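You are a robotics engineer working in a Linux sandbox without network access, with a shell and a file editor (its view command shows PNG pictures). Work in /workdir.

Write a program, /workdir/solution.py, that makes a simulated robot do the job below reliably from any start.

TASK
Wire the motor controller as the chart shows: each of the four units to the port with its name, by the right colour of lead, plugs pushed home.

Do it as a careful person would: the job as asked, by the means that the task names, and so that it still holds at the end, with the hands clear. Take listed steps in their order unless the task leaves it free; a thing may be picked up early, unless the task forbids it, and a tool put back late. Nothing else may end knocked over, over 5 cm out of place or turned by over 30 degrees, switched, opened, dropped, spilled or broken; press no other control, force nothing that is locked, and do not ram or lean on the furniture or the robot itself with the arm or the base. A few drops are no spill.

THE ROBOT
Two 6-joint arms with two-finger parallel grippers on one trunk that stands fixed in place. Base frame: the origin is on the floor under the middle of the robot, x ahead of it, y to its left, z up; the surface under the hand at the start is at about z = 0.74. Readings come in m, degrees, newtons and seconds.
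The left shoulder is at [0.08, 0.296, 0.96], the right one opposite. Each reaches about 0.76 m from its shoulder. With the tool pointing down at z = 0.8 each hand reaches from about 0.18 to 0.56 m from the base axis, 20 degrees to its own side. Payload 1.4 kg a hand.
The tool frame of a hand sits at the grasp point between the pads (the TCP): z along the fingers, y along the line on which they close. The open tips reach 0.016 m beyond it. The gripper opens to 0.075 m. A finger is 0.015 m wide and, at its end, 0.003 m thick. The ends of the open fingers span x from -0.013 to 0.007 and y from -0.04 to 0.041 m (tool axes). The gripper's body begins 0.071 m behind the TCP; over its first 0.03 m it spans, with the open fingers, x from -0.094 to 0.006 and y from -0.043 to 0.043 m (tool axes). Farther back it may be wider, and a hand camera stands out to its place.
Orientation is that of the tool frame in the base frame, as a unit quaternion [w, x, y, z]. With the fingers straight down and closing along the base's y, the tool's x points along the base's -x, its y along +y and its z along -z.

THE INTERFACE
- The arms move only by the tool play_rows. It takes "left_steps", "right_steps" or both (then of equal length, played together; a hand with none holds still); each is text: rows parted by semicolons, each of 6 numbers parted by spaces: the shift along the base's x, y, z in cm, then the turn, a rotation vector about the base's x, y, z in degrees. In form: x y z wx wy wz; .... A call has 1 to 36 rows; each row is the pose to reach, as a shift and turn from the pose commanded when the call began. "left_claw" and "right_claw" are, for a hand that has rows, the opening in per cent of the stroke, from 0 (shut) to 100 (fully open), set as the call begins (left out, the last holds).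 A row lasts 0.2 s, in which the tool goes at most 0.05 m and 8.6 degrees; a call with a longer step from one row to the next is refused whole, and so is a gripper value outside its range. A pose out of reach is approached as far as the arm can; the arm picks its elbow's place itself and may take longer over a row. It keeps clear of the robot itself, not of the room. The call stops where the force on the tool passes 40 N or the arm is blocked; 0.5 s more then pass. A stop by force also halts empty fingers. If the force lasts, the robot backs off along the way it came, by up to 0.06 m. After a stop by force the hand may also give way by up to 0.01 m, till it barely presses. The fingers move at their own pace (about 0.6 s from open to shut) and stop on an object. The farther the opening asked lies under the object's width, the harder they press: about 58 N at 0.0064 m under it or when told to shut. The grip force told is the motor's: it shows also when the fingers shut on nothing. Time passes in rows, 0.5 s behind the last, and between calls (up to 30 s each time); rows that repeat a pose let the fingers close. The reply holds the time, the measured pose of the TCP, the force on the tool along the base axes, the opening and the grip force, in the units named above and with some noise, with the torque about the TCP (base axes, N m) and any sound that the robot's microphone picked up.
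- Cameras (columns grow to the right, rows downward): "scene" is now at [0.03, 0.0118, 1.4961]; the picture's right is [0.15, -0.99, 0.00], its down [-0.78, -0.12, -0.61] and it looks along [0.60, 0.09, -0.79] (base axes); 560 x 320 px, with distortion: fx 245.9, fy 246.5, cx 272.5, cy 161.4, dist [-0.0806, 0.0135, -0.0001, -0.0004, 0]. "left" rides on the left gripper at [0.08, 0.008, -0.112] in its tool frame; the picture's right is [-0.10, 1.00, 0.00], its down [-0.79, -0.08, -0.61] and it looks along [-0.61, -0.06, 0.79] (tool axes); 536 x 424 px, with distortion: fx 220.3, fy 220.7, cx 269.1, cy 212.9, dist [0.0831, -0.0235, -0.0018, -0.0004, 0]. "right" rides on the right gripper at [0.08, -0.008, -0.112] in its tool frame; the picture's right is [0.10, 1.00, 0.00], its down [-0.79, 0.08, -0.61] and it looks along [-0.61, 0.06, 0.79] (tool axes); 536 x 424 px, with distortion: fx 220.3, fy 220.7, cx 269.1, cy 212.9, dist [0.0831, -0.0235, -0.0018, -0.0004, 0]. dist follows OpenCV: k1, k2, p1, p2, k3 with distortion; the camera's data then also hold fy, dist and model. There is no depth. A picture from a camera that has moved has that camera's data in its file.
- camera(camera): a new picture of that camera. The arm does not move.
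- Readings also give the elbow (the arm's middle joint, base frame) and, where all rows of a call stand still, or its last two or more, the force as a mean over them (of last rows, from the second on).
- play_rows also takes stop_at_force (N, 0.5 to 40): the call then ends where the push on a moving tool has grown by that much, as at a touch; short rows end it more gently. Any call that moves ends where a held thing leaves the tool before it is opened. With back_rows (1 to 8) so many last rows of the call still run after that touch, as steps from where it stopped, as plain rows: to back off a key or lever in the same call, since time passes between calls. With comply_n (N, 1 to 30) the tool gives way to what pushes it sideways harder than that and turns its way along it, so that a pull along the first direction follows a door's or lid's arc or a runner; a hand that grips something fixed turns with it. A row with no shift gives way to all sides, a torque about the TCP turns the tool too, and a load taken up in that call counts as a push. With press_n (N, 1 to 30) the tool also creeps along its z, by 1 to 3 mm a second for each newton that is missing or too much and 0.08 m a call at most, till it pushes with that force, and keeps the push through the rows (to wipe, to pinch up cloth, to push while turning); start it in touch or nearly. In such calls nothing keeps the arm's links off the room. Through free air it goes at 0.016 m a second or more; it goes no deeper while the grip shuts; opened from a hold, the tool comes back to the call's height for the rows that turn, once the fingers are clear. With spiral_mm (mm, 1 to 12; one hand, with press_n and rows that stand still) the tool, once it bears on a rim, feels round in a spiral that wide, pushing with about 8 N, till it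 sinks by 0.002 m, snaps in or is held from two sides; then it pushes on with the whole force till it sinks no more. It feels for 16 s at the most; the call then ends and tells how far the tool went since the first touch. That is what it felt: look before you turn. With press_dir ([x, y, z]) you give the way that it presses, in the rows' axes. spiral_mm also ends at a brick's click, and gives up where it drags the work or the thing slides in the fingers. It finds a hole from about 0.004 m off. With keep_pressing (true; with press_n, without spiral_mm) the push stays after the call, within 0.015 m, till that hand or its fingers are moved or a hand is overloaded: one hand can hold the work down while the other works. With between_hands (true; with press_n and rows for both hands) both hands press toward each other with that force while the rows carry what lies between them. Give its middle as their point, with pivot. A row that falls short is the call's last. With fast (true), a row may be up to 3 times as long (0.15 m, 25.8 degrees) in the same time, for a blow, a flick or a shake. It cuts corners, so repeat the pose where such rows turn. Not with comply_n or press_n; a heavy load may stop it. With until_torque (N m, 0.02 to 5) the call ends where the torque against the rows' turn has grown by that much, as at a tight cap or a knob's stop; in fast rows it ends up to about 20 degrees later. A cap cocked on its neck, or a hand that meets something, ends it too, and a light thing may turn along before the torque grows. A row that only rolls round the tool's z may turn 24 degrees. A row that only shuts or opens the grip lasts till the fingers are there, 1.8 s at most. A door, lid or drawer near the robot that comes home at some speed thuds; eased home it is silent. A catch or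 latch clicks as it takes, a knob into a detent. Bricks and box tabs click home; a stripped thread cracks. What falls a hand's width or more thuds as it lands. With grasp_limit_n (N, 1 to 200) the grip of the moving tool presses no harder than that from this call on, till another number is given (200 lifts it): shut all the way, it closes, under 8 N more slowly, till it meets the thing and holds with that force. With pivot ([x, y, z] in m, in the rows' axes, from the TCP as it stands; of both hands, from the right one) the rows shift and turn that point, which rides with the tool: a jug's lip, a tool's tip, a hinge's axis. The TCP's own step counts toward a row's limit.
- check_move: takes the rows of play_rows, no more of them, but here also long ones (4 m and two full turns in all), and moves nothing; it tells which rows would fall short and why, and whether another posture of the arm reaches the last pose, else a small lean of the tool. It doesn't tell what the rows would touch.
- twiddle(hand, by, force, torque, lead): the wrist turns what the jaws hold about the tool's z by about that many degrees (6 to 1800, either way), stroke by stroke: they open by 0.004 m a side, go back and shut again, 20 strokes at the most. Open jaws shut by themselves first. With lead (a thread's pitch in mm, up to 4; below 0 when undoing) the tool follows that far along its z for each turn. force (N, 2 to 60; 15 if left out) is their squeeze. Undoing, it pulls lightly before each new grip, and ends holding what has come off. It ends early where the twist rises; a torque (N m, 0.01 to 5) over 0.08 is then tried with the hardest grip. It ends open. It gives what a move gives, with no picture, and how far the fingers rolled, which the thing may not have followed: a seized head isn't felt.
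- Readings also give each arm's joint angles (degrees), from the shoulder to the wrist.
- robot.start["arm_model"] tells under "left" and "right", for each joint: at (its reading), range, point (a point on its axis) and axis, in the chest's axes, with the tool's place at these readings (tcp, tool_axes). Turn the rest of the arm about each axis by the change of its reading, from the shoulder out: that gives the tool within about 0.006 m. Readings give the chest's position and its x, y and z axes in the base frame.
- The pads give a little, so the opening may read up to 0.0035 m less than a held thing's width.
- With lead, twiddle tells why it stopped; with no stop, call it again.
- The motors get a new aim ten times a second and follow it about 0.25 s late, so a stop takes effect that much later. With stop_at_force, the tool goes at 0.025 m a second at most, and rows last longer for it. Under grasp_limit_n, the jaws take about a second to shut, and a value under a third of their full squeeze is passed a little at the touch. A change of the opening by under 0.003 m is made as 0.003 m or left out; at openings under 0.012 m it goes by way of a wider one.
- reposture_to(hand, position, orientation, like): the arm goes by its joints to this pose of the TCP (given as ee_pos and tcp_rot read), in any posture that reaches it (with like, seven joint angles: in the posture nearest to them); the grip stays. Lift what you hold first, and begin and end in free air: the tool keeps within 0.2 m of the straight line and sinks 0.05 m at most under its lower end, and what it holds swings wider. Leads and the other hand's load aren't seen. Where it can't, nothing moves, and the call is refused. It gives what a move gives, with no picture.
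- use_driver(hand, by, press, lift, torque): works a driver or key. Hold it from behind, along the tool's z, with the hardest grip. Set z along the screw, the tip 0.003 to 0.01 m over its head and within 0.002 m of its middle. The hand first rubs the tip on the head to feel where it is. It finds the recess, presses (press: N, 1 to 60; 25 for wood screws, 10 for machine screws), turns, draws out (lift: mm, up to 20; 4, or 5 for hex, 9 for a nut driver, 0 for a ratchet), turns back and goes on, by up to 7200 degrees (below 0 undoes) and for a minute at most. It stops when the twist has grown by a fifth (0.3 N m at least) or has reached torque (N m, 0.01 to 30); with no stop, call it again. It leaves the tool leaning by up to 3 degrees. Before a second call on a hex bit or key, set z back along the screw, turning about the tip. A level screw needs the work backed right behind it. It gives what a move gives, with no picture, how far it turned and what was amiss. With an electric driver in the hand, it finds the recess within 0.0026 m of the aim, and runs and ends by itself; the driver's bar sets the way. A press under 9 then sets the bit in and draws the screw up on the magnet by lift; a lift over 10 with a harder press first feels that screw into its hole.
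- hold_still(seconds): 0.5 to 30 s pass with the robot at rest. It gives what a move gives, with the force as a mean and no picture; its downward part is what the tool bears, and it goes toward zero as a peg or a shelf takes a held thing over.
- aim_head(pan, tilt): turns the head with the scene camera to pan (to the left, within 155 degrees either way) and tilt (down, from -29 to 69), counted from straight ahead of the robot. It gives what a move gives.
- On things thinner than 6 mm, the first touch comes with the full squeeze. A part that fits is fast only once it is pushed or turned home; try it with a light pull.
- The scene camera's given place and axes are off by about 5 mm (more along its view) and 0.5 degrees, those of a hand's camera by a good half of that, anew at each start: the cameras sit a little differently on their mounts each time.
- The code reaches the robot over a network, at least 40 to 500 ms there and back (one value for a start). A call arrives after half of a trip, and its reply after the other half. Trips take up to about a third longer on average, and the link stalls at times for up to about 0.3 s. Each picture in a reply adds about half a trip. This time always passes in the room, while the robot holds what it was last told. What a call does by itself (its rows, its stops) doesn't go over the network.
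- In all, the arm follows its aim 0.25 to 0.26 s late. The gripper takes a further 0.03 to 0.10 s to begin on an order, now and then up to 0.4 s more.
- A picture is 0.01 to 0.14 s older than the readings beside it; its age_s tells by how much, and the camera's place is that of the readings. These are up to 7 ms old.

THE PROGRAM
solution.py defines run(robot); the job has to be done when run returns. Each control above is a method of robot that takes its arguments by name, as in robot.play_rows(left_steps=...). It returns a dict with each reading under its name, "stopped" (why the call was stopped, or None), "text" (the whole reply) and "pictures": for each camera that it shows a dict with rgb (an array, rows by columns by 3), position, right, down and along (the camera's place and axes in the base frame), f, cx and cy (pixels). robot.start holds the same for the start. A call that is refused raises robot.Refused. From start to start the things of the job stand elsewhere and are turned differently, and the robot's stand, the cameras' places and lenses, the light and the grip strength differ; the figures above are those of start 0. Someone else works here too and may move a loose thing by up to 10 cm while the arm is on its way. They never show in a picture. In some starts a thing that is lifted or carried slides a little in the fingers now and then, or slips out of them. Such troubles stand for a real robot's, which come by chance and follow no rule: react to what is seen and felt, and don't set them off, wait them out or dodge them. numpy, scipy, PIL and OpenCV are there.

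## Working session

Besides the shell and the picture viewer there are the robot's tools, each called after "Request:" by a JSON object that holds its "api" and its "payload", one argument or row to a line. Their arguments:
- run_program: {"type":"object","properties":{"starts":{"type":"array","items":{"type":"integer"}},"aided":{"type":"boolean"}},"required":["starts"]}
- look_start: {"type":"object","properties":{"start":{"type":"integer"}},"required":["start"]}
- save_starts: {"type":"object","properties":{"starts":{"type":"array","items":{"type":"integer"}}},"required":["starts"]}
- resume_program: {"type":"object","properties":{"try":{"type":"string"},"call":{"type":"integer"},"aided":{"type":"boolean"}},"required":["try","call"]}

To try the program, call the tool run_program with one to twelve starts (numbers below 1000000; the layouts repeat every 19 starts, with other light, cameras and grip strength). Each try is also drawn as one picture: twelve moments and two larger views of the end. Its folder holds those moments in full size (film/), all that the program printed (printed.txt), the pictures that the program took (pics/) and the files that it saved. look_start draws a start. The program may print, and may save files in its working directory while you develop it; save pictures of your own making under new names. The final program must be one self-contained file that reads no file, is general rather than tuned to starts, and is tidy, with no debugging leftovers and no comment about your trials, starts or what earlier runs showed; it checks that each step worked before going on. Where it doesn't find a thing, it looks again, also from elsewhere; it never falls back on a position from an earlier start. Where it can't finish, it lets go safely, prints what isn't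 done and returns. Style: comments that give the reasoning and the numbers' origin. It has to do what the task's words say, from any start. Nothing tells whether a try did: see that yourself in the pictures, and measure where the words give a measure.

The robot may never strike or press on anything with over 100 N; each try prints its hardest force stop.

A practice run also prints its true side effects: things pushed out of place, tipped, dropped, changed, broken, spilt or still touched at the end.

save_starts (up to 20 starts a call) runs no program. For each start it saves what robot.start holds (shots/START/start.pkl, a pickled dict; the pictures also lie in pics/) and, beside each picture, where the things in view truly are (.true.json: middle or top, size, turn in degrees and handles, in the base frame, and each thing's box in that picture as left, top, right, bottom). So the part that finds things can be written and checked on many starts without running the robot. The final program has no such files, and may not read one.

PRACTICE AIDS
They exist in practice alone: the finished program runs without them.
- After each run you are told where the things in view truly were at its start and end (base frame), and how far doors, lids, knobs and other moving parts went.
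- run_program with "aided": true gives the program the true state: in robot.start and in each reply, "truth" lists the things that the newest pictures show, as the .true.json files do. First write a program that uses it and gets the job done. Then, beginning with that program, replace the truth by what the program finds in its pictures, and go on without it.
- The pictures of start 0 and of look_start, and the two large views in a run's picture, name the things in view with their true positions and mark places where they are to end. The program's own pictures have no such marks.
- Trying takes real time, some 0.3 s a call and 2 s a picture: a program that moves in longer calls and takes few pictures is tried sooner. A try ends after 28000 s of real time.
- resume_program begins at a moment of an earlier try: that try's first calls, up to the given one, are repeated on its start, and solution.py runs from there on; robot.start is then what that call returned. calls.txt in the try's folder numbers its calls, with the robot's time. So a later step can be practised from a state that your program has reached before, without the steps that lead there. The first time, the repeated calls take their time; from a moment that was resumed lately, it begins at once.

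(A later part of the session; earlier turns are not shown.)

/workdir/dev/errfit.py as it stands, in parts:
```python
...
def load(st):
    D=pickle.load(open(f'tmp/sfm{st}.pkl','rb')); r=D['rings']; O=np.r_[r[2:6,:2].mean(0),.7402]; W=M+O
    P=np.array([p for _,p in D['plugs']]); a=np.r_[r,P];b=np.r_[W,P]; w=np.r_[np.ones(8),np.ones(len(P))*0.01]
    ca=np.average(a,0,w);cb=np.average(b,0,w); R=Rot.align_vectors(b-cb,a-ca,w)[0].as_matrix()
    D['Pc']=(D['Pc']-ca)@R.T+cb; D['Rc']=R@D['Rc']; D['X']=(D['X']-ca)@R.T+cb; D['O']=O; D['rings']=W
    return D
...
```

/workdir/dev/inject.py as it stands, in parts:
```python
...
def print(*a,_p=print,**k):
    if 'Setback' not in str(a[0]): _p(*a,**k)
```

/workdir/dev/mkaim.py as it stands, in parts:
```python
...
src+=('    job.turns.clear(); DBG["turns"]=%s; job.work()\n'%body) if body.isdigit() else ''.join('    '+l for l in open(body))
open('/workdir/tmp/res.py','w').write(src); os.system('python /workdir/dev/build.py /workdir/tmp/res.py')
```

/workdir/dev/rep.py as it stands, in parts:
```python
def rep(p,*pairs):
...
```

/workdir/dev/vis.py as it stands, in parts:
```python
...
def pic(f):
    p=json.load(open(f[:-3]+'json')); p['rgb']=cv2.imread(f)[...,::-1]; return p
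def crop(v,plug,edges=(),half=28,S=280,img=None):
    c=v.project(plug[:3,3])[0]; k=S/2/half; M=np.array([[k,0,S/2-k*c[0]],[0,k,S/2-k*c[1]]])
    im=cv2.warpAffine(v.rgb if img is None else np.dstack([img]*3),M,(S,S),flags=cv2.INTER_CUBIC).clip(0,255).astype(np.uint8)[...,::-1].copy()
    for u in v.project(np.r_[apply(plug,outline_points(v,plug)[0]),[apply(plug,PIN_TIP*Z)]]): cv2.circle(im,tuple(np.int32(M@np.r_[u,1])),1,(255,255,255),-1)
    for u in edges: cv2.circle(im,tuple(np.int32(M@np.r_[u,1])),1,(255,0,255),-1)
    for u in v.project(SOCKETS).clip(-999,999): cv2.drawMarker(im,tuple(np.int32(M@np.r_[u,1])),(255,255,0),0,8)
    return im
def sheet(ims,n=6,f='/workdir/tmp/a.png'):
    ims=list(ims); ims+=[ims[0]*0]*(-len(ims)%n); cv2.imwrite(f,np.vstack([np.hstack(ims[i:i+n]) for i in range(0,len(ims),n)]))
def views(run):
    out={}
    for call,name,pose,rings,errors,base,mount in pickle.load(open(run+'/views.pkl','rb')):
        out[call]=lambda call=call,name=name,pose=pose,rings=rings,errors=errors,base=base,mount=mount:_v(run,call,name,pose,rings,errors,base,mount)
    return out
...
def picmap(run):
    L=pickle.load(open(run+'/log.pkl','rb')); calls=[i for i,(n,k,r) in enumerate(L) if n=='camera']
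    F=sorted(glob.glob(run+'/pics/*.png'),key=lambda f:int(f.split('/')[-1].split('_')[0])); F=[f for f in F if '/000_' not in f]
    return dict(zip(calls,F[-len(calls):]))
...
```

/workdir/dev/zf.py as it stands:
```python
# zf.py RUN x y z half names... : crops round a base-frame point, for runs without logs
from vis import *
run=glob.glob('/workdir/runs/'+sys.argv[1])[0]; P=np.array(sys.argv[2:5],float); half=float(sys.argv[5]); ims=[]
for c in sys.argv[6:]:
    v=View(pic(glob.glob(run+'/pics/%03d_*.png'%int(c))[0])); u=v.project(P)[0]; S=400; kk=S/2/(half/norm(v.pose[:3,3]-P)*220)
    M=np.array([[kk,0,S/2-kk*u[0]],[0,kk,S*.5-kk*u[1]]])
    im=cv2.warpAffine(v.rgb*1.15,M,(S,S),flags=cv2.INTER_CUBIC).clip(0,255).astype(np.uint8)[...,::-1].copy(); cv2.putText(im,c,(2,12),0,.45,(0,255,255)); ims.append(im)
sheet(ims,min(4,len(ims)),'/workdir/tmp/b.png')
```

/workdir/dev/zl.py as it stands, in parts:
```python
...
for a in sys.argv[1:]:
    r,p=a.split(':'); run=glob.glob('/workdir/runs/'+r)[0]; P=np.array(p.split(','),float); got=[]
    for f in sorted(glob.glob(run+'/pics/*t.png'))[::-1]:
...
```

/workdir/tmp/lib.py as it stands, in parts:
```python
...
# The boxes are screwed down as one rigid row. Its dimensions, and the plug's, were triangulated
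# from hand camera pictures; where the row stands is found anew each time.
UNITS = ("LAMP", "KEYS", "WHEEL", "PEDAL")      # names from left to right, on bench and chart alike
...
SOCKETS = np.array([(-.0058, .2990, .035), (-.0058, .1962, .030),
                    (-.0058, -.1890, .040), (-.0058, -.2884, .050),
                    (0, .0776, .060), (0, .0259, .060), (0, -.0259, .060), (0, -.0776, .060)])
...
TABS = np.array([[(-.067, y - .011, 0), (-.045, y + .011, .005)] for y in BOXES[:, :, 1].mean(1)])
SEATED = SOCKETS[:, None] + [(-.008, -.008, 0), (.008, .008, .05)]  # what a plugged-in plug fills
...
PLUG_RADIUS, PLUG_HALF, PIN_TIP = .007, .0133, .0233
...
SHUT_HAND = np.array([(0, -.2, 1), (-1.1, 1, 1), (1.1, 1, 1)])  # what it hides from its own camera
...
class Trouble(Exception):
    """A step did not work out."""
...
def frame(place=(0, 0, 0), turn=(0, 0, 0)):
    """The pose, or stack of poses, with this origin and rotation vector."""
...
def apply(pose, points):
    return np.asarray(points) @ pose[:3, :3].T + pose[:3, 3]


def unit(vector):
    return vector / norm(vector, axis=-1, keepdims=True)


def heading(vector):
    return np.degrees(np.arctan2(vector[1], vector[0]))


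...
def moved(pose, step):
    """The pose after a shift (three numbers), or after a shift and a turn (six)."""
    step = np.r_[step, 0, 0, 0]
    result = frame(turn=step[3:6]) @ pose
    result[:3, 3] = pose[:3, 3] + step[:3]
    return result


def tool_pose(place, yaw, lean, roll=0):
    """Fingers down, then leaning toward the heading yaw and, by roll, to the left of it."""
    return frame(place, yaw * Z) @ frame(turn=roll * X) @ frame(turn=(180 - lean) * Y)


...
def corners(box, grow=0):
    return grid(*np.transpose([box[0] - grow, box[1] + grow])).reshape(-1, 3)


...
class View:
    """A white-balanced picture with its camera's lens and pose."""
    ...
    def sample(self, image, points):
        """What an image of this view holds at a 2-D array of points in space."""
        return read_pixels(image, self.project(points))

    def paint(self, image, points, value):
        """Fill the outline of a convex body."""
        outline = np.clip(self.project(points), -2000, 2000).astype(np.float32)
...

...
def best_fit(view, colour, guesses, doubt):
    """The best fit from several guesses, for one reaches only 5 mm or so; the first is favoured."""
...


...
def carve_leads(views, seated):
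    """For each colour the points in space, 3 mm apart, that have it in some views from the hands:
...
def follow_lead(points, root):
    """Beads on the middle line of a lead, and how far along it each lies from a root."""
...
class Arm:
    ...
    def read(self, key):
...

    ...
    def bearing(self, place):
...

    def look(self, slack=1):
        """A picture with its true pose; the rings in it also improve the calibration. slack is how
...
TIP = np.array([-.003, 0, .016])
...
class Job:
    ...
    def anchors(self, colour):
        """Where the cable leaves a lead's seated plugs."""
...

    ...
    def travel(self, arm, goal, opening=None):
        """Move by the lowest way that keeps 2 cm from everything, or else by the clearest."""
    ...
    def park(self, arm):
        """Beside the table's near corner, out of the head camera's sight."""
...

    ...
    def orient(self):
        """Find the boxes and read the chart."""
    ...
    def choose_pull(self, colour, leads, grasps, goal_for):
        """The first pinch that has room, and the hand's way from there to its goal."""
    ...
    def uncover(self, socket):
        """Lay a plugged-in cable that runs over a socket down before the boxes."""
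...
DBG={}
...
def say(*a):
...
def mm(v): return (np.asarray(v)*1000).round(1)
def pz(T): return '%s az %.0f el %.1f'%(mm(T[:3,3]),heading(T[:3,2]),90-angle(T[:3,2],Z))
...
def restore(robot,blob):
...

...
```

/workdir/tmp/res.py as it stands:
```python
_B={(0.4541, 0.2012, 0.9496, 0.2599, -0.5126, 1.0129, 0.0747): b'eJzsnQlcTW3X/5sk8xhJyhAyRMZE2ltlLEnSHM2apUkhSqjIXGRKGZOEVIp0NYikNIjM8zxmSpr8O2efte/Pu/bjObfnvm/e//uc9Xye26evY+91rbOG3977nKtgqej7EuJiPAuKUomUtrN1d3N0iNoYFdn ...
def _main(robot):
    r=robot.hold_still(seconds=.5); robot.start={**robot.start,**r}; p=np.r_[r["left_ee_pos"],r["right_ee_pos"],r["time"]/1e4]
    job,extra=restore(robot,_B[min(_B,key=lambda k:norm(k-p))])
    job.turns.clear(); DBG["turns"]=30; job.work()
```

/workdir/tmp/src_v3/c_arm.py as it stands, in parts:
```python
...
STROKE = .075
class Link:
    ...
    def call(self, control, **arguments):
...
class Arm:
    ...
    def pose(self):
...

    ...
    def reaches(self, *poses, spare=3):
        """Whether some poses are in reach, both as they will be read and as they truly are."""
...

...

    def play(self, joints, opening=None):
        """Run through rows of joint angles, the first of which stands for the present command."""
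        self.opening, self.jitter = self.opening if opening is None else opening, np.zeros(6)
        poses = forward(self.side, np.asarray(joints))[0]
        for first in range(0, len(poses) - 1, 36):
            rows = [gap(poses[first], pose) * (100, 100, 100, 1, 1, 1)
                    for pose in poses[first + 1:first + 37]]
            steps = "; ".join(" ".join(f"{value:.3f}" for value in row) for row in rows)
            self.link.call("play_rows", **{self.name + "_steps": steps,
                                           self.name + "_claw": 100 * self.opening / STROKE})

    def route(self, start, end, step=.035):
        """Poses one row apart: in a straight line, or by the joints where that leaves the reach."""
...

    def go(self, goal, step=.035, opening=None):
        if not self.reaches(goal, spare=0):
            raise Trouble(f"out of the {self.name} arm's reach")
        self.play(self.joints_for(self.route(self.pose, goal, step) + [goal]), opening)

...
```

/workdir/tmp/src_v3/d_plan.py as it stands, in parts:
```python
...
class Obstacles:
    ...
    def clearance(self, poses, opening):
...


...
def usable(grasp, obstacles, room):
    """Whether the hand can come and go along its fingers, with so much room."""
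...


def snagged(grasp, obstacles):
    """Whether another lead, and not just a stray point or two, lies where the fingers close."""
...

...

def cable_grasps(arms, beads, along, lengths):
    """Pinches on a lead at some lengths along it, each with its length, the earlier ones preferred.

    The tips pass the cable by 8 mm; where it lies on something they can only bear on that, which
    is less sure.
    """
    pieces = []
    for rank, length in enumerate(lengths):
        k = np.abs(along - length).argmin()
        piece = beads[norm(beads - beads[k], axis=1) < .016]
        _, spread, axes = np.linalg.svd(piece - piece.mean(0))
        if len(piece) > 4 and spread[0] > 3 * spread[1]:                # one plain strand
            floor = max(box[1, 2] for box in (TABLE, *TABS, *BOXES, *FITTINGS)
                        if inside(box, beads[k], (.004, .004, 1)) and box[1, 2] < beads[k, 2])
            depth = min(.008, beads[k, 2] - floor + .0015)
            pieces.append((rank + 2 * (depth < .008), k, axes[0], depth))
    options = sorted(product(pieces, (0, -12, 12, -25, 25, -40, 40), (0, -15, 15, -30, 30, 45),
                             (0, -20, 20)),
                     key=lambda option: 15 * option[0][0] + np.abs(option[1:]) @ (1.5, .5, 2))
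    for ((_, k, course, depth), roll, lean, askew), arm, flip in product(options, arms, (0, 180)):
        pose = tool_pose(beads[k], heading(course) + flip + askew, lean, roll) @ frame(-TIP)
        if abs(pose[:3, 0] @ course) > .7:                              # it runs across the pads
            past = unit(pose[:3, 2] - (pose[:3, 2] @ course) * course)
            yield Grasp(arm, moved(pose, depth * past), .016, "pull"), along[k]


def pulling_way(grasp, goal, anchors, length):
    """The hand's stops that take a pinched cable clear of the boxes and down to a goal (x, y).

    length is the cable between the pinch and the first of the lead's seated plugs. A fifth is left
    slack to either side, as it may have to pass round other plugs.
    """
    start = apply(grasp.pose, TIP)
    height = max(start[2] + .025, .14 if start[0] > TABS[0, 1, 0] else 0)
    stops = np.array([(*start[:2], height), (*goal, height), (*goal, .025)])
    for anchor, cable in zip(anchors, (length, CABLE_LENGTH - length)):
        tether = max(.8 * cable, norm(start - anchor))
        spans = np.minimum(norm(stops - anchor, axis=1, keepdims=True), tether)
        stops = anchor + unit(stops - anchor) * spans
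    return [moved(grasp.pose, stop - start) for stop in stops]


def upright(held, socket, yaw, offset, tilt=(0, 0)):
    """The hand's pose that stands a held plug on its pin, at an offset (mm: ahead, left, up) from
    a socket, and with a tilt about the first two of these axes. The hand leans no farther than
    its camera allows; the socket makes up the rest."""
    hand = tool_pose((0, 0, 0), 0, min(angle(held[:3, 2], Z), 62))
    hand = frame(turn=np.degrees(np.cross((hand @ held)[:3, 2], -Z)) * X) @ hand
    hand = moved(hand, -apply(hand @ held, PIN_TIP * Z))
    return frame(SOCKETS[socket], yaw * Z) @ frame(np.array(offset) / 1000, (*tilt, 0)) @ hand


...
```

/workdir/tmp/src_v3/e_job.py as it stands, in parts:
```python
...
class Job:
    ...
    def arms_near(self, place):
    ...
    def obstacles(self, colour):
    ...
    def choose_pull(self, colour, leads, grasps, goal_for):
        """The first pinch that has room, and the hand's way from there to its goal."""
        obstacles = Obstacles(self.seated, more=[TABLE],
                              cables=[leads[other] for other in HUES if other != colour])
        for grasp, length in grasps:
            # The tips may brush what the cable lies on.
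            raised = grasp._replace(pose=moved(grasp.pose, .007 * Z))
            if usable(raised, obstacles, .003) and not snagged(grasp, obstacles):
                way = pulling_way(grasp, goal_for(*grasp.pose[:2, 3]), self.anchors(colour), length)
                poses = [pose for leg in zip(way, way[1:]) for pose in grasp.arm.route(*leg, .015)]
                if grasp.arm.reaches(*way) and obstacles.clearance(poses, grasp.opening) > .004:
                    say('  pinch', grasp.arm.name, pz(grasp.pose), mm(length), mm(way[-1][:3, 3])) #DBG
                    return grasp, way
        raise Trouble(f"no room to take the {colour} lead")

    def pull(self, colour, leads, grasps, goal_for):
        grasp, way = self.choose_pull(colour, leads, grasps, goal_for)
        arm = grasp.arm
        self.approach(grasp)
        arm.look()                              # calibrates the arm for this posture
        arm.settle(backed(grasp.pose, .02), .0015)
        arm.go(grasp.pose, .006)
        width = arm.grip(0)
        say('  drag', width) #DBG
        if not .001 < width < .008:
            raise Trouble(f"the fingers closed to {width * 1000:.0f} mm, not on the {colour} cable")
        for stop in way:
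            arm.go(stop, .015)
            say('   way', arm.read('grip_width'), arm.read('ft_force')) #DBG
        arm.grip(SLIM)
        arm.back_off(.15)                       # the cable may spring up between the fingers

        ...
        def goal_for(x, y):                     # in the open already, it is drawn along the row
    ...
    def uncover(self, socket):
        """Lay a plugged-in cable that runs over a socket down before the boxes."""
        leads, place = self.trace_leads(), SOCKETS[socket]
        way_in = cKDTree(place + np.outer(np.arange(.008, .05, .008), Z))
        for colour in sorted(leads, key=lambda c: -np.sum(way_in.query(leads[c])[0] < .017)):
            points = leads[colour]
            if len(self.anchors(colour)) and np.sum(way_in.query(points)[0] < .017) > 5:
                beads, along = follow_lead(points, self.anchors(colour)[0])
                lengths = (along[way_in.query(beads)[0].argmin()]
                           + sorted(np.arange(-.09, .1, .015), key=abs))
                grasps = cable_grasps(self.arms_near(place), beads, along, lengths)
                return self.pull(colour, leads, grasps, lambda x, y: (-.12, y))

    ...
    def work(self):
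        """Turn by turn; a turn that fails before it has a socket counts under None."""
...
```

View /workdir/tmp/b.png

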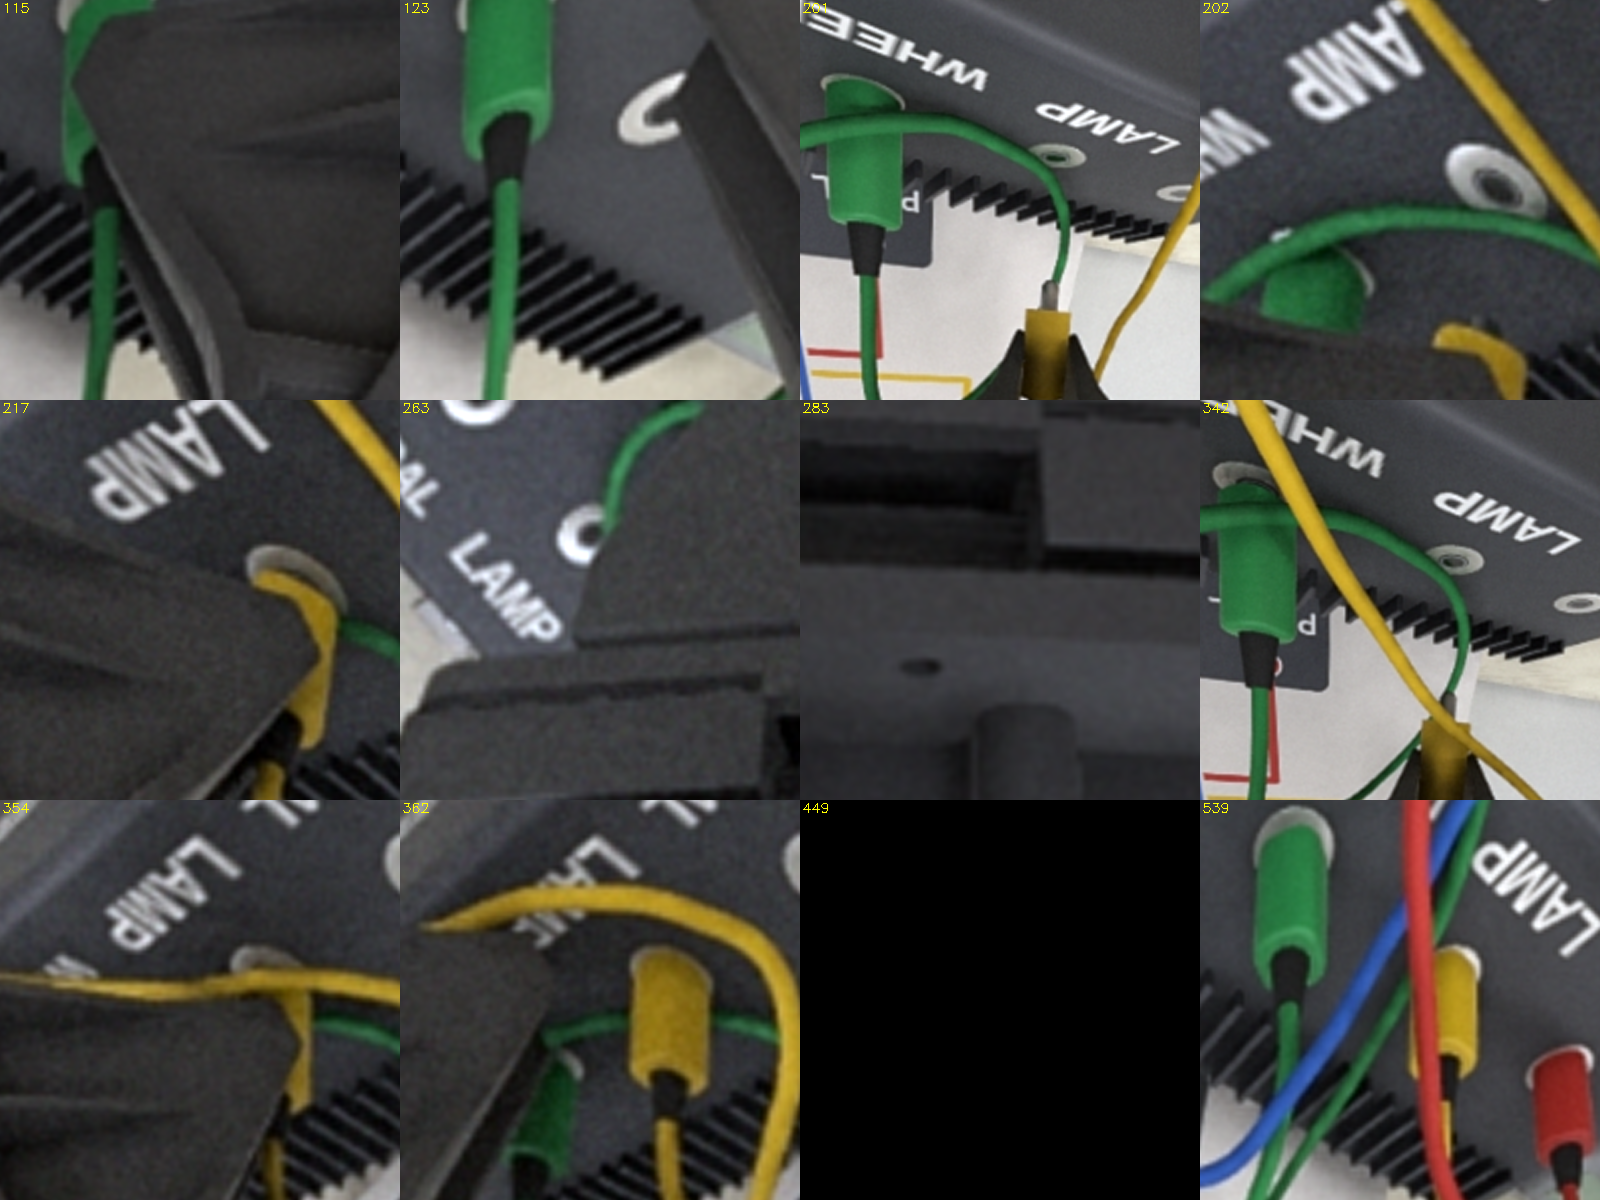

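```bash
cd /workdir/dev && python zf.py 068_start141 .533 .01 .815 .09 244 265 272 275 285 287 290 304 && cp ../tmp/b.png ../tmp/a.png && python zf.py 068_start146 .533 .06 .815 .09 261 290 291 318 348 358 362 373 && python -c "
import cv2,numpy as np
a=np.vstack([cv2.imread('../tmp/a.png'),cv2.imread('../tmp/b.png')]); cv2.imwrite('../tmp/b.png',cv2.resize(a,None,fx=.8,fy=.8,interpolation=cv2.INTER_AREA))"; cd ../runs; awk '$4=="camera"{n++} n>=62&&n<=66' 068_start141/calls.txt | tr '\n' ';'; echo; awk '$4=="camera"{n++} n>=84&&n<=88' 068_start146/calls.txt | tr '\n' ';'
```

```text
226 393.9 s camera;227 395.9 s play_rows;228 396.1 s camera;229 401.9 s play_rows;230 404.3 s play_rows;231 404.5 s camera;232 406.7 s play_rows;233 407.0 s camera;234 409.2 s play_rows;235 409.4 s camera;236 413.4 s play_rows;
294 457.7 s camera;295 459.3 s play_rows;296 459.4 s camera;297 461.0 s play_rows;298 461.1 s camera;299 466.8 s play_rows;300 469.2 s play_rows;301 469.3 s camera;302 471.3 s play_rows;303 471.4 s camera;304 473.4 s play_rows;
```

View /workdir/tmp/b.png

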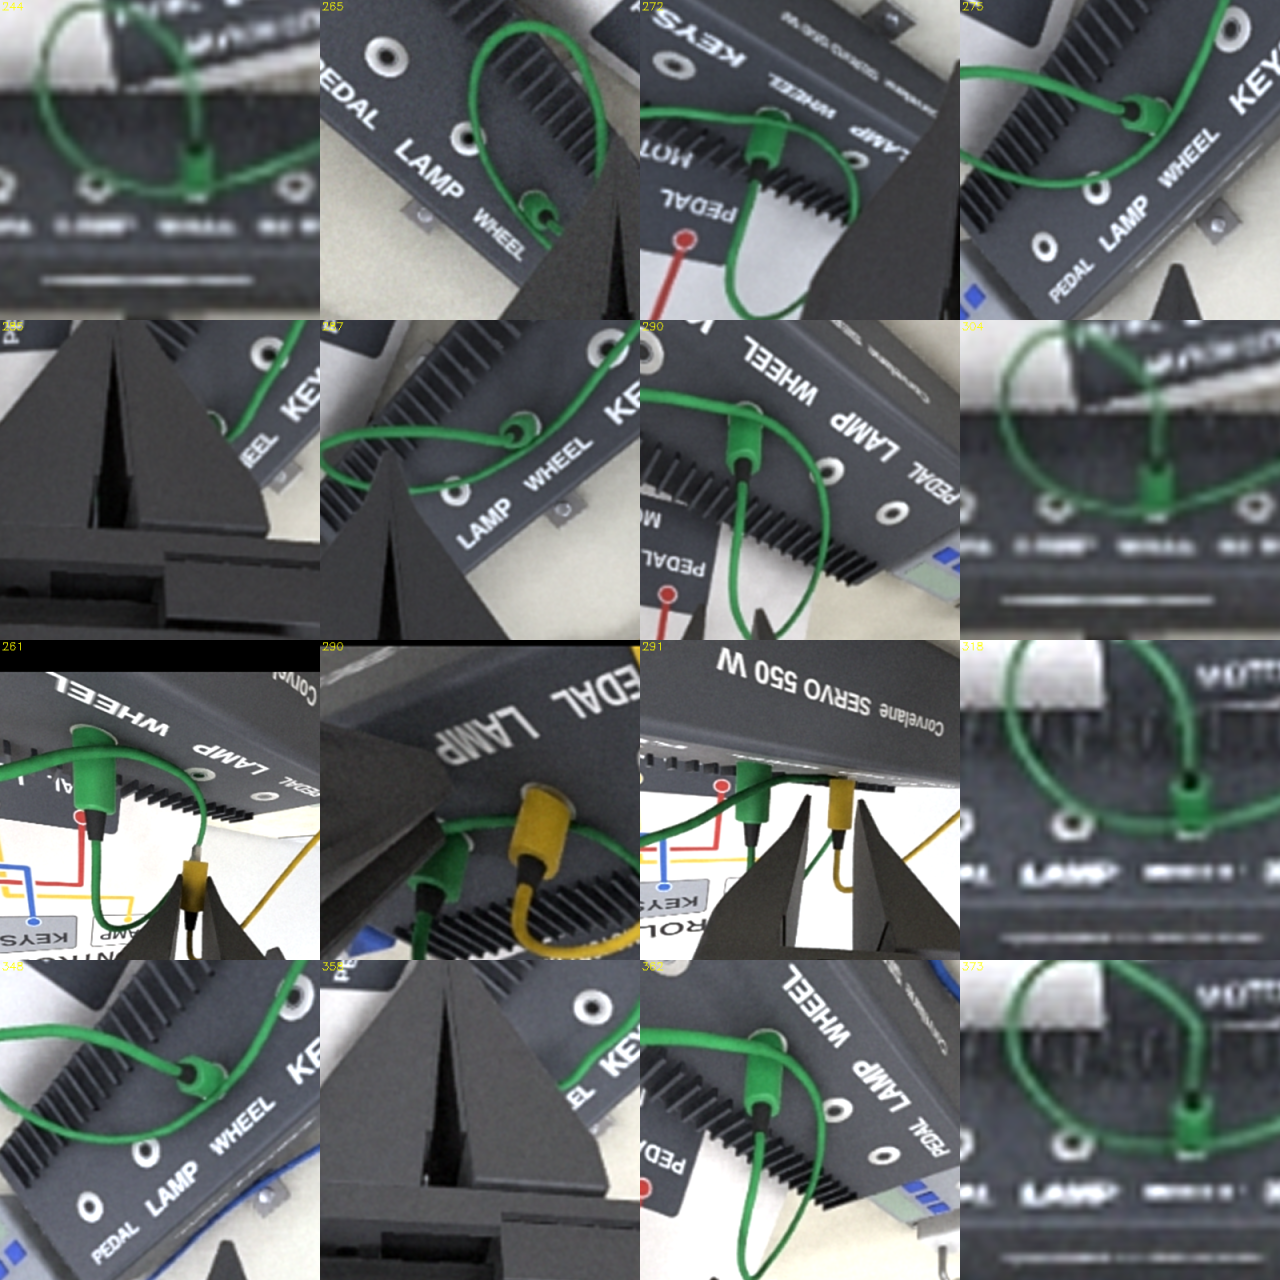

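```bash
cd /workdir/dev && cat vis.py | head -30; cat > replay.py <<'E'
# replay(run, upto) -> job with calibrated arms and all hand views, rebuilt from a run's pictures alone
from vis import *
import lib
class FakeRobot:
    Refused=RuntimeError
    def __init__(s,run): s.start={'pictures':{c:pic(run+'/pics/000_%s.png'%c) for c in ('left','right','scene')}}
def replay(run,upto=9999):
    run=glob.glob('/workdir/runs/'+run)[0]; cache=run+'/replay%d.pkl'%upto
    S=pickle.load(open(glob.glob('/workdir/shots/*/start.pkl')[0],'rb')); R=FakeRobot(run); R.start=dict(S); job=Job(R)
    fs=[f for f in sorted(glob.glob(run+'/pics/*.png')) if 0<int(f.split('/')[-1][:3])<=upto]
    job.head_view=lambda *a:View(pic(fs[0])); job.orient(); del job.head_view; poses={}
    if os.path.exists(cache):
        poses,st=pickle.load(open(cache,'rb'))
        for a,e in zip(job.arms,st): a.errors=e
    else:
        for f in fs[1:]:
            n,c=f.split('/')[-1][:-4].split('_')
            if c=='scene': continue
            job.link.view=lambda cam:View(pic(f)); a=job.arms[c=='right']; a.jitter=np.zeros(6); v=a.look(); poses[int(n)]=(f,v.pose,v.rings)
        pickle.dump((poses,[a.errors for a in job.arms]),open(cache,'wb'))
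    def view(n): f,p,r=poses[n]; v=View(pic(f)); v.pose,v.rings,v.call=p,r,n; return v
    return job,sorted(poses),view
E
cat > /tmp/t1.py <<'E'
from replay import *
lib.say=lambda *a: print(*a) if 'pinch' in a[0] else None
for r,a,b in (('068_start141',244,287),('068_start146',318,358)):
    job,ns,view=replay(r,b); job.seated={0,2,6}; views=[view(n) for n in ns if n>a]
    leads=carve_leads(views,job.seated); pickle.dump(leads,open('/workdir/runs/'+r+'/leads.pkl','wb'))
    job.trace_leads=lambda:leads
    def pull(c,l,g,goal):
        grasp,way=job.choose_pull(c,l,g,goal); print(c,'anchors',mm(job.anchors(c)).tolist(),'tip',[mm(apply(w,TIP)).tolist() for w in [grasp.pose]+way])
        for A in job.anchors(c):
            beads,along=follow_lead(l[c],A); print('  along from',mm(A),mm(along[norm(beads-apply(grasp.pose,TIP),axis=1).argmin()]),'spans',[mm(norm(apply(w,TIP)-A)) for w in way])
    job.pull=pull; job.uncover(5)
E
sed -i '1,3s/^from vis import \*/from vis import *\nimport os,pickle/' replay.py; time python - < /tmp/t1.py; cd ../runs; grep -h "   way" */log.txt | awk '{print}' | sed 's/.*\[//; s/\]//; s/,//g' | awk '{n=sqrt($1*$1+$2*$2+$3*$3); print int(n)}' | sort -n | uniq -c | tr '\n' ';'
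```

```text
import sys,pickle,json,glob; sys.path[:0]=['/workdir/tmp']
from lib import *
def pic(f):
    p=json.load(open(f[:-3]+'json')); p['rgb']=cv2.imread(f)[...,::-1]; return p
def crop(v,plug,edges=(),half=28,S=280,img=None):
    c=v.project(plug[:3,3])[0]; k=S/2/half; M=np.array([[k,0,S/2-k*c[0]],[0,k,S/2-k*c[1]]])
    im=cv2.warpAffine(v.rgb if img is None else np.dstack([img]*3),M,(S,S),flags=cv2.INTER_CUBIC).clip(0,255).astype(np.uint8)[...,::-1].copy()
    for u in v.project(np.r_[apply(plug,outline_points(v,plug)[0]),[apply(plug,PIN_TIP*Z)]]): cv2.circle(im,tuple(np.int32(M@np.r_[u,1])),1,(255,255,255),-1)
    for u in edges: cv2.circle(im,tuple(np.int32(M@np.r_[u,1])),1,(255,0,255),-1)
    for u in v.project(SOCKETS).clip(-999,999): cv2.drawMarker(im,tuple(np.int32(M@np.r_[u,1])),(255,255,0),0,8)
    return im
def sheet(ims,n=6,f='/workdir/tmp/a.png'):
    ims=list(ims); ims+=[ims[0]*0]*(-len(ims)%n); cv2.imwrite(f,np.vstack([np.hstack(ims[i:i+n]) for i in range(0,len(ims),n)]))
def views(run):
    out={}
    for call,name,pose,rings,errors,base,mount in pickle.load(open(run+'/views.pkl','rb')):
        out[call]=lambda call=call,name=name,pose=pose,rings=rings,errors=errors,base=base,mount=mount:_v(run,call,name,pose,rings,errors,base,mount)
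    return out
def _v(run,call,name,pose,rings,errors,base,mount):
    v=View(pic(picfile(run,call))); v.pose=pose; v.rings=rings; v.name=name; v.call=call
    a=Arm.__new__(Arm); a.name=name; a.side=1 if name=='left' else -1; a.errors=errors; a.base=base; a.mount=mount; v.arm=a
    return v

import functools
@functools.lru_cache
def picmap(run):
    L=pickle.load(open(run+'/log.pkl','rb')); calls=[i for i,(n,k,r) in enumerate(L) if n=='camera']
    F=sorted(glob.glob(run+'/pics/*.png'),key=lambda f:int(f.split('/')[-1].split('_')[0])); F=[f for f in F if '/000_' not in f]
    return dict(zip(calls,F[-len(calls):]))
def picfile(run,call): return picmap(run)[call]
  pinch right [  6.1 -22.8 144.1] az 28 el -60.0 231.7 [-116.4  -46.6   43.6]
green anchors [[-5.8, -189.0, 80.0], [0.0, -25.9, 100.0]] tip [[15.4, -17.9, 131.8], [15.1, -21.0, 155.4], [-103.9, -46.2, 145.9], [-107.1, -41.6, 31.2]]
  along from [  -5.8 -189.    80. ] 231.7 spans [np.float64(185.3), np.float64(185.3), np.float64(185.3)]
  along from [  0.  -25.9 100. ] 37.8 spans [np.float64(57.6), np.float64(115.4), np.float64(128.2)]
  pinch right [  8.3 -22.5 145.1] az 40 el -45.0 237.1 [-119.6  -46.8   39.3]
green anchors [[-5.8, -189.0, 80.0], [0.0, -25.9, 100.0]] tip [[18.5, -13.8, 135.9], [17.9, -18.2, 158.9], [-105.4, -43.8, 150.5], [-109.3, -38.1, 30.2]]
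  along from [  -5.8 -189.    80. ] 237.1 spans [np.float64(189.7), np.float64(189.7), np.float64(189.7)]
  along from [  0.  -25.9 100. ] 48.4 spans [np.float64(62.0), np.float64(118.2), np.float64(130.3)]
      1 0;     14 1;     47 2;     52 3;     33 4;     12 5;      3 6;      4 7;      2 8;      1 9;      1 11;      1 15;
real	0m32.554s
user	0m37.944s
sys	0m0.320s
```

```bash
cd /workdir/dev && cat rep.py && cat > /tmp/ed.py <<'E'
from rep import rep
rep('d_plan.py',
('def cable_grasps(', '    pieces = []'), '''def cable_grasps(arms, beads, distances, wanted):
    """Pinches on a lead where its beads have some wanted distances, the earlier ones preferred.

    The tips pass the cable by 8 mm; where it lies on something they can only bear on that, which
    is less sure.
    """
''',
'''    for rank, length in enumerate(lengths):
        k = np.abs(along - length).argmin()
''','''    for rank, distance in enumerate(wanted):
        k = np.abs(distances - distance).argmin()
''',
'.016, "pull"), along[k]', '.016, "pull")',
('def pulling_way(', 'def upright('), '''def pulling_way(grasp, goal, traces):
    """The hand's stops that take a pinched cable clear of the boxes and down toward a goal (x, y),
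    or none if the cable is too short for that.

    traces follow the lead from each of its seated plugs. Where it crosses itself they cut the loop
    short, so they tell no more cable than there is. A fifth of that is left slack, as it may have
    to pass round other plugs.
    """
    start = apply(grasp.pose, TIP)
    height = max(start[2] + .025, .14 if start[0] > TABS[0, 1, 0] else 0)
    stops = np.array([(*start[:2], height), (*goal, height), (*goal, .025)])
    for beads, along in traces:
        anchor, away = beads[0], norm(beads - start, axis=1)
        tether = max(.8 * along[away.argmin()], away[0])
        spans = np.minimum(norm(stops - anchor, axis=1, keepdims=True), tether)
        stops = anchor + unit(stops - anchor) * spans
    return [moved(grasp.pose, stop - start) for stop in stops if stops[-1, 0] < TABS[0, 0, 0]]


''')
rep('e_job.py',
('        for grasp, length in grasps:', '        raise Trouble(f"no room to take'), '''        traces = [follow_lead(leads[colour], anchor) for anchor in self.anchors(colour)]
        for grasp in grasps:
            way = pulling_way(grasp, goal_for(*grasp.pose[:2, 3]), traces)
            # The tips may brush what the cable lies on.
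            raised = grasp._replace(pose=moved(grasp.pose, .007 * Z))
            if way and usable(raised, obstacles, .003) and not snagged(grasp, obstacles):
                poses = [pose for leg in zip(way, way[1:]) for pose in grasp.arm.route(*leg, .015)]
                if grasp.arm.reaches(*way) and obstacles.clearance(poses, grasp.opening) > .004:
                    say('  pinch', grasp.arm.name, pz(grasp.pose), mm(way[-1][:3, 3])) #DBG
                    return grasp, way
''',
'''            arm.go(stop, .015)
''','''            arm.go(stop, .015, stop_at_force=16)        # above the joints' friction: it has caught
''',
('                beads, along = follow_lead(points, self.anchors(colour)[0])', '                return self.pull(colour, leads, grasps, lambda'),
'''                beads, _ = follow_lead(points, place)
                grasps = cable_grasps(self.arms_near(place), beads, way_in.query(beads)[0],
                                      np.arange(0, .12, .008))
''')
rep('c_arm.py',
'def play(self, joints, opening=None):','def play(self, joints, opening=None, **options):',
'''            self.link.call("play_rows", **{self.name + "_steps": steps,
                                           self.name + "_claw": 100 * self.opening / STROKE})''',
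'''            hand = {self.name + "_steps": steps, self.name + "_claw": 100 * self.opening / STROKE}
            self.link.call("play_rows", **hand, **options)''',
'def go(self, goal, step=.035, opening=None):','def go(self, goal, step=.035, **options):',
'step) + [goal]), opening)','step) + [goal]), **options)')
E
python - < /tmp/ed.py && python build.py lib && time python - < /tmp/t1.py; grep -n -A8 "def cable_grasps" ../src/d_plan.py
```

```text
def rep(p,*pairs):
    p='/workdir/src/'+p; s=open(p).read()
    for a,b in zip(pairs[::2],pairs[1::2]):
        if isinstance(a,tuple):
            i=s.index(a[0]); j=s.index(a[1],i); s=s[:i]+b+s[j:]
        else:
            assert s.count(a)==1,a; s=s.replace(a,b)
    open(p,'w').write(s)
  pinch left [20.4 46.6 77.3] az -44 el -78.0 [-105.7   21.    47.7]
green anchors [[-5.8, -189.0, 80.0], [0.0, -25.9, 100.0]] tip [[20.6, 42.1, 61.6], [19.9, 35.5, 138.3], [-105.0, 15.7, 132.1], [-105.4, 16.5, 32.0]]
  along from [  -5.8 -189.    80. ] 268.2 spans [np.float64(233.4), np.float64(233.4), np.float64(233.4)]
  along from [  0.  -25.9 100. ] 203.0 spans [np.float64(75.0), np.float64(117.4), np.float64(132.4)]
  pinch left [22.9 46.2 79.3] az -44 el -78.0 [-105.8   20.7   47.7]
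green anchors [[-5.8, -189.0, 80.0], [0.0, -25.9, 100.0]] tip [[23.2, 41.7, 63.7], [22.4, 35.0, 138.2], [-105.0, 15.4, 132.1], [-105.4, 16.2, 32.0]]
  along from [  -5.8 -189.    80. ] 276.6 spans [np.float64(233.1), np.float64(233.1), np.float64(233.1)]
  along from [  0.  -25.9 100. ] 193.3 spans [np.float64(75.3), np.float64(117.4), np.float64(132.3)]
110:def cable_grasps(arms, beads, distances, wanted):
111-    """Pinches on a lead where its beads have some wanted distances, the earlier ones preferred.
112-
113-    The tips pass the cable by 8 mm; where it lies on something they can only bear on that, which
114-    is less sure.
115-    """
116-    pieces = []
117-    for rank, distance in enumerate(wanted):
118-        k = np.abs(distances - distance).argmin()
real	0m15.654s
user	0m15.725s
sys	0m0.156s
```

```bash
cd /workdir/dev && cat > /tmp/ed.py <<'E'
from rep import rep
rep('e_job.py','follow_lead(points, place)','follow_lead(points, self.anchors(colour)[0])')
rep('d_plan.py',('    traces follow the lead from each', '    """\n    start = apply'),'''    traces follow the lead from each of its seated plugs; one would not do for both, as it may cut
    a loop short. A fifth of the cable is left slack, for it may have to pass round other plugs.
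''')
E
python - < /tmp/ed.py; rm ../runs/*/replay*.pkl
python - <<'E'
s=open('replay.py').read()
s=s.replace("for a,e in zip(job.arms,st): a.errors=e","for a,e in zip(job.arms,st): a.__dict__.update(e)").replace("[a.errors for a in job.arms]","[state(a) for a in job.arms]")
s=s.replace("class FakeRobot","state=lambda o:{k:v for k,v in o.__dict__.items() if k not in ('link','arms')}\nclass FakeRobot")
open('replay.py','w').write(s)
E
cat > mkres2.py <<'E'
# mkres2.py BODYFILE run:picture : like mkres, for runs without logs (state rebuilt from the pictures up to that one)
from replay import *
import base64,zlib
r,n=sys.argv[2].split(':'); job,ns,view=replay(r,int(n)); run='/workdir/runs/'+r
k=len([f for f in glob.glob(run+'/pics/*.png') if 0<int(f.split('/')[-1][:3])<=int(n)])
print('resume',r,[l.split()[0] for l in open(run+'/calls.txt') if 'camera' in l][k-1])
blob=base64.b64encode(zlib.compress(pickle.dumps((state(job),[state(a) for a in job.arms],()))))
src='_B=%r\ndef _main(robot):\n    r=robot.hold_still(seconds=.5); robot.start={**robot.start,**r}\n    job,extra=restore(robot,_B)\n    for a in job.arms: a.opening=0\n'%blob
open('/workdir/tmp/res.py','w').write(src+''.join('    '+l for l in open(sys.argv[1]))); os.system('python /workdir/dev/build.py /workdir/tmp/res.py')
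E
cat > /tmp/body.py <<'E'
job.seated={0,2,6}; job.link.sounds='snap'*3; job.balked={5}; job.failures[5]=1
DBG['turns']=3; job.work()
print(''.join(l for l in open('log.txt') if any(k in l for k in ('!','PUSH','TROUBLE','seat','==','pinch','drag','way'))))
E
python build.py lib; python mkres2.py /tmp/body.py 068_start141:244
```

```text
1626 lines
resume 068_start141 208
```

Request:
{"api": "resume_program", "payload": {
  "try": "068_start141",
  "call": 208,
  "aided": true
}}

```text
start 141: the program ran to its end; ended at 653 s after 148 calls; force stops 0; side effects: none; picture: runs/069_start141/film.png
truly, at the start (base frame, m): yellow lead middle [0.399, -0.007, 0.743]; yellow plug middle [0.399, 0.258, 0.747], turned 172.0 degrees; yellow plug middle [0.4, -0.272, 0.747], turned 8.0 degrees; red lead middle [0.307, -0.066, 0.743]; red plug middle [0.283, 0.197, 0.747], turned 177.0 degrees; red plug middle [0.333, -0.33, 0.747], turned 14.0 degrees; blue lead middle [0.341, 0.112, 0.743]; blue plug middle [0.319, 0.376, 0.747], turned 13.0 degrees; blue plug middle [0.363, -0.152, 0.747], turned 177.0 degrees; green lead middle [0.428, 0.089, 0.743]; green plug middle [0.424, 0.353, 0.747], turned 9.0 degrees; green plug middle [0.432, -0.176, 0.747], turned 9.0 degrees
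truly, at the end (base frame, m): yellow lead middle [0.461, -0.121, 0.805]; yellow plug middle [0.533, 0.036, 0.815], turned 70.0 degrees; yellow plug middle [0.401, -0.285, 0.753], turned -84.0 degrees; red lead middle [0.307, -0.067, 0.743]; red plug middle [0.283, 0.197, 0.747], turned 69.0 degrees; red plug middle [0.334, -0.33, 0.747], turned 15.0 degrees; blue lead middle [0.453, 0.054, 0.79]; blue plug middle [0.527, 0.207, 0.785], turned -9.0 degrees; blue plug middle [0.363, -0.152, 0.747], turned 12.0 degrees; green lead middle [0.519, -0.025, 0.832]; green plug middle [0.533, -0.016, 0.815], turned -33.0 degrees; green plug middle [0.527, -0.18, 0.795], turned 114.0 degrees; wiring chart middle [0.757, -0.066, 0.873], turned -73.0 degrees
3 == yellow LAMP port
44   pinch left [ 1.1 23.6 74.3] az -31 el -78.0 [-109.3   -5.3   47.9]
55   drag 0.0028
56    way 0.0025 [-6.8, 4.1, -0.9]
57    way 0.0025 [3.9, -2.0, 0.8]
58    way 0.0025 [0.5, -0.7, 1.4]
63 == yellow LAMP port
97    ! play_rows None snap
99   PUSH 17 [ -8.4  -1.7 -25.3] [ 2. -1. 20.]
103   seat 10.0 [0.69]
108 == blue KEYS unit
139    ! play_rows None snap
141   PUSH 17 [-10.2   0.5 -24.6] [ 0. -1. 21.]
145   seat 9.6 [0.98]
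```

```bash
cd /workdir/dev && cat > /tmp/tour.txt <<'E'
say('INSPECT')
for arm in job.arms:
    for lean,ys in ((55,(.32,.22,.12,.02,-.05)),(35,(-.03,.07,.17,.27))):
        for y in ys:
            p=np.array((-.1,y*arm.side,.125)); g=tool_pose(p,arm.bearing(p),lean)
            if arm.reaches(g): job.travel(arm,g,0); arm.look(); say('insp',arm.name,lean,y)
    job.park(arm)
E
(echo "job.seated=set(range(8)); job.link.sounds='snap'*8"; cat /tmp/tour.txt) > /tmp/body.py; python mkres2.py /tmp/body.py 068_start141:588
```

```text
1631 lines
resume 068_start141 539
```

Request:
{"api": "resume_program", "payload": {
  "try": "068_start141",
  "call": 539,
  "aided": true
}}

```text
start 141: the program ran to its end; ended at 1031 s after 39 calls; force stops 1, the hardest at 40 N; side effects: none; picture: runs/070_start141/film.png
truly, at the start (base frame, m): yellow lead middle [0.399, -0.007, 0.743]; yellow plug middle [0.399, 0.258, 0.747], turned 172.0 degrees; yellow plug middle [0.4, -0.272, 0.747], turned 8.0 degrees; red lead middle [0.307, -0.066, 0.743]; red plug middle [0.283, 0.197, 0.747], turned 177.0 degrees; red plug middle [0.333, -0.33, 0.747], turned 14.0 degrees; blue lead middle [0.341, 0.112, 0.743]; blue plug middle [0.319, 0.376, 0.747], turned 13.0 degrees; blue plug middle [0.363, -0.152, 0.747], turned 177.0 degrees; green lead middle [0.428, 0.089, 0.743]; green plug middle [0.424, 0.353, 0.747], turned 9.0 degrees; green plug middle [0.432, -0.176, 0.747], turned 9.0 degrees
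truly, at the end (base frame, m): yellow lead middle [0.559, 0.154, 0.838]; yellow plug middle [0.528, 0.309, 0.791], turned -96.0 degrees; yellow plug middle [0.533, 0.035, 0.816], turned -93.0 degrees; red lead middle [0.549, -0.115, 0.872]; red plug middle [0.533, 0.088, 0.815], turned -21.0 degrees; red plug middle [0.527, -0.28, 0.805], turned 93.0 degrees; blue lead middle [0.514, 0.047, 0.833]; blue plug middle [0.527, 0.207, 0.785], turned -10.0 degrees; blue plug middle [0.534, -0.068, 0.816], turned 123.0 degrees; green lead middle [0.521, -0.049, 0.833]; green plug middle [0.533, -0.016, 0.819], turned -30.0 degrees; green plug middle [0.527, -0.181, 0.795], turned 114.0 degrees
```

```bash
cd /workdir/dev && cat > t_insp.py <<'E'
from vis import *
import lib
W={"yellow":(0,5),"blue":(1,7),"green":(2,6),"red":(3,4)}; COL={k:c for c in W for k in W[c]}
def measure(v,k,guesses=(0,.004),doubt=(2,2,4,2,.1)):
    home=frame(SOCKETS[k]+PLUG_HALF*Z,heading(v.pose[:3,3]-SOCKETS[k])*Z)@frame(turn=180*X)
    plug,(share,)=best_fit(v,COL[k],[moved(home,g*Z) for g in guesses],(.1,)+doubt[1:])
    return plug,1000*(plug[2,3]-home[2,3]),share
def visible(v,k):
    free=np.ones_like(v.grey); v.paint(free,apply(v.pose,SHUT_HAND),0)
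    return norm(v.pose[:3,3]-SOCKETS[k])<.36 and v.sample(free,corners(SEATED[k])[None]).min()>.5
if __name__=='__main__':
  ims=[]
  for run in sorted(glob.glob('/workdir/runs/'+sys.argv[1])):
    V=views(run)
    for l in open(run+'/log.txt'):
        if ' insp ' in l:
            v=V[int(l.split()[0])](); out=''
            for k in (0,1,4,5,6,7,2,3):
                if visible(v,k):
                    p,h,s=measure(v,k); out+=' %4.1f/%2d'%(h,min(s*100,99))
                    if k in (5,6) and len(ims)<16: ims.append(crop(v,p,half=26,S=200))
                else: out+=' '*8
            print(' '.join(l.split()[2:]).ljust(15),out)
  sheet(ims,8)
E
python t_insp.py 070_start141
```

```text
left 55 0.32     -0.2/99  0.1/94                                                
left 55 0.22     -0.3/97 -0.4/94  0.7/84  0.4/61                                
left 55 0.12             -0.4/89         -0.2/74  3.1/92 -0.0/99                
left 55 0.02                     -0.9/92 -0.6/71                                
left 55 -0.05                            -0.5/92  2.6/56 -0.3/69 -0.2/82        
left 35 -0.03                            -0.2/84  2.0/66                        
left 35 0.07              0.5/61  0.4/94                                        
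left 35 0.17      0.0/82  0.2/92          0.8/69  3.2/74                        
left 35 0.27     -0.0/99  0.3/84  0.5/69                                        
right 55 0.32                                            -0.0/92 -0.0/99 -0.5/99
right 55 0.22                                     3.3/66  0.2/82  0.2/99  0.1/97
right 55 0.12                    -0.2/99  0.4/56                 -0.0/74        
right 55 0.02                                     2.8/69 -0.1/61                
right 55 -0.05           -0.1/92 -0.7/69 -0.6/61  2.0/51                        
right 35 -0.03                           -0.3/74  2.4/51                        
right 35 0.07                                             0.6/71 -0.0/61        
right 35 0.17                             1.1/64                  0.1/99 -0.3/69
right 35 0.27                                             0.4/79  0.1/84        
```

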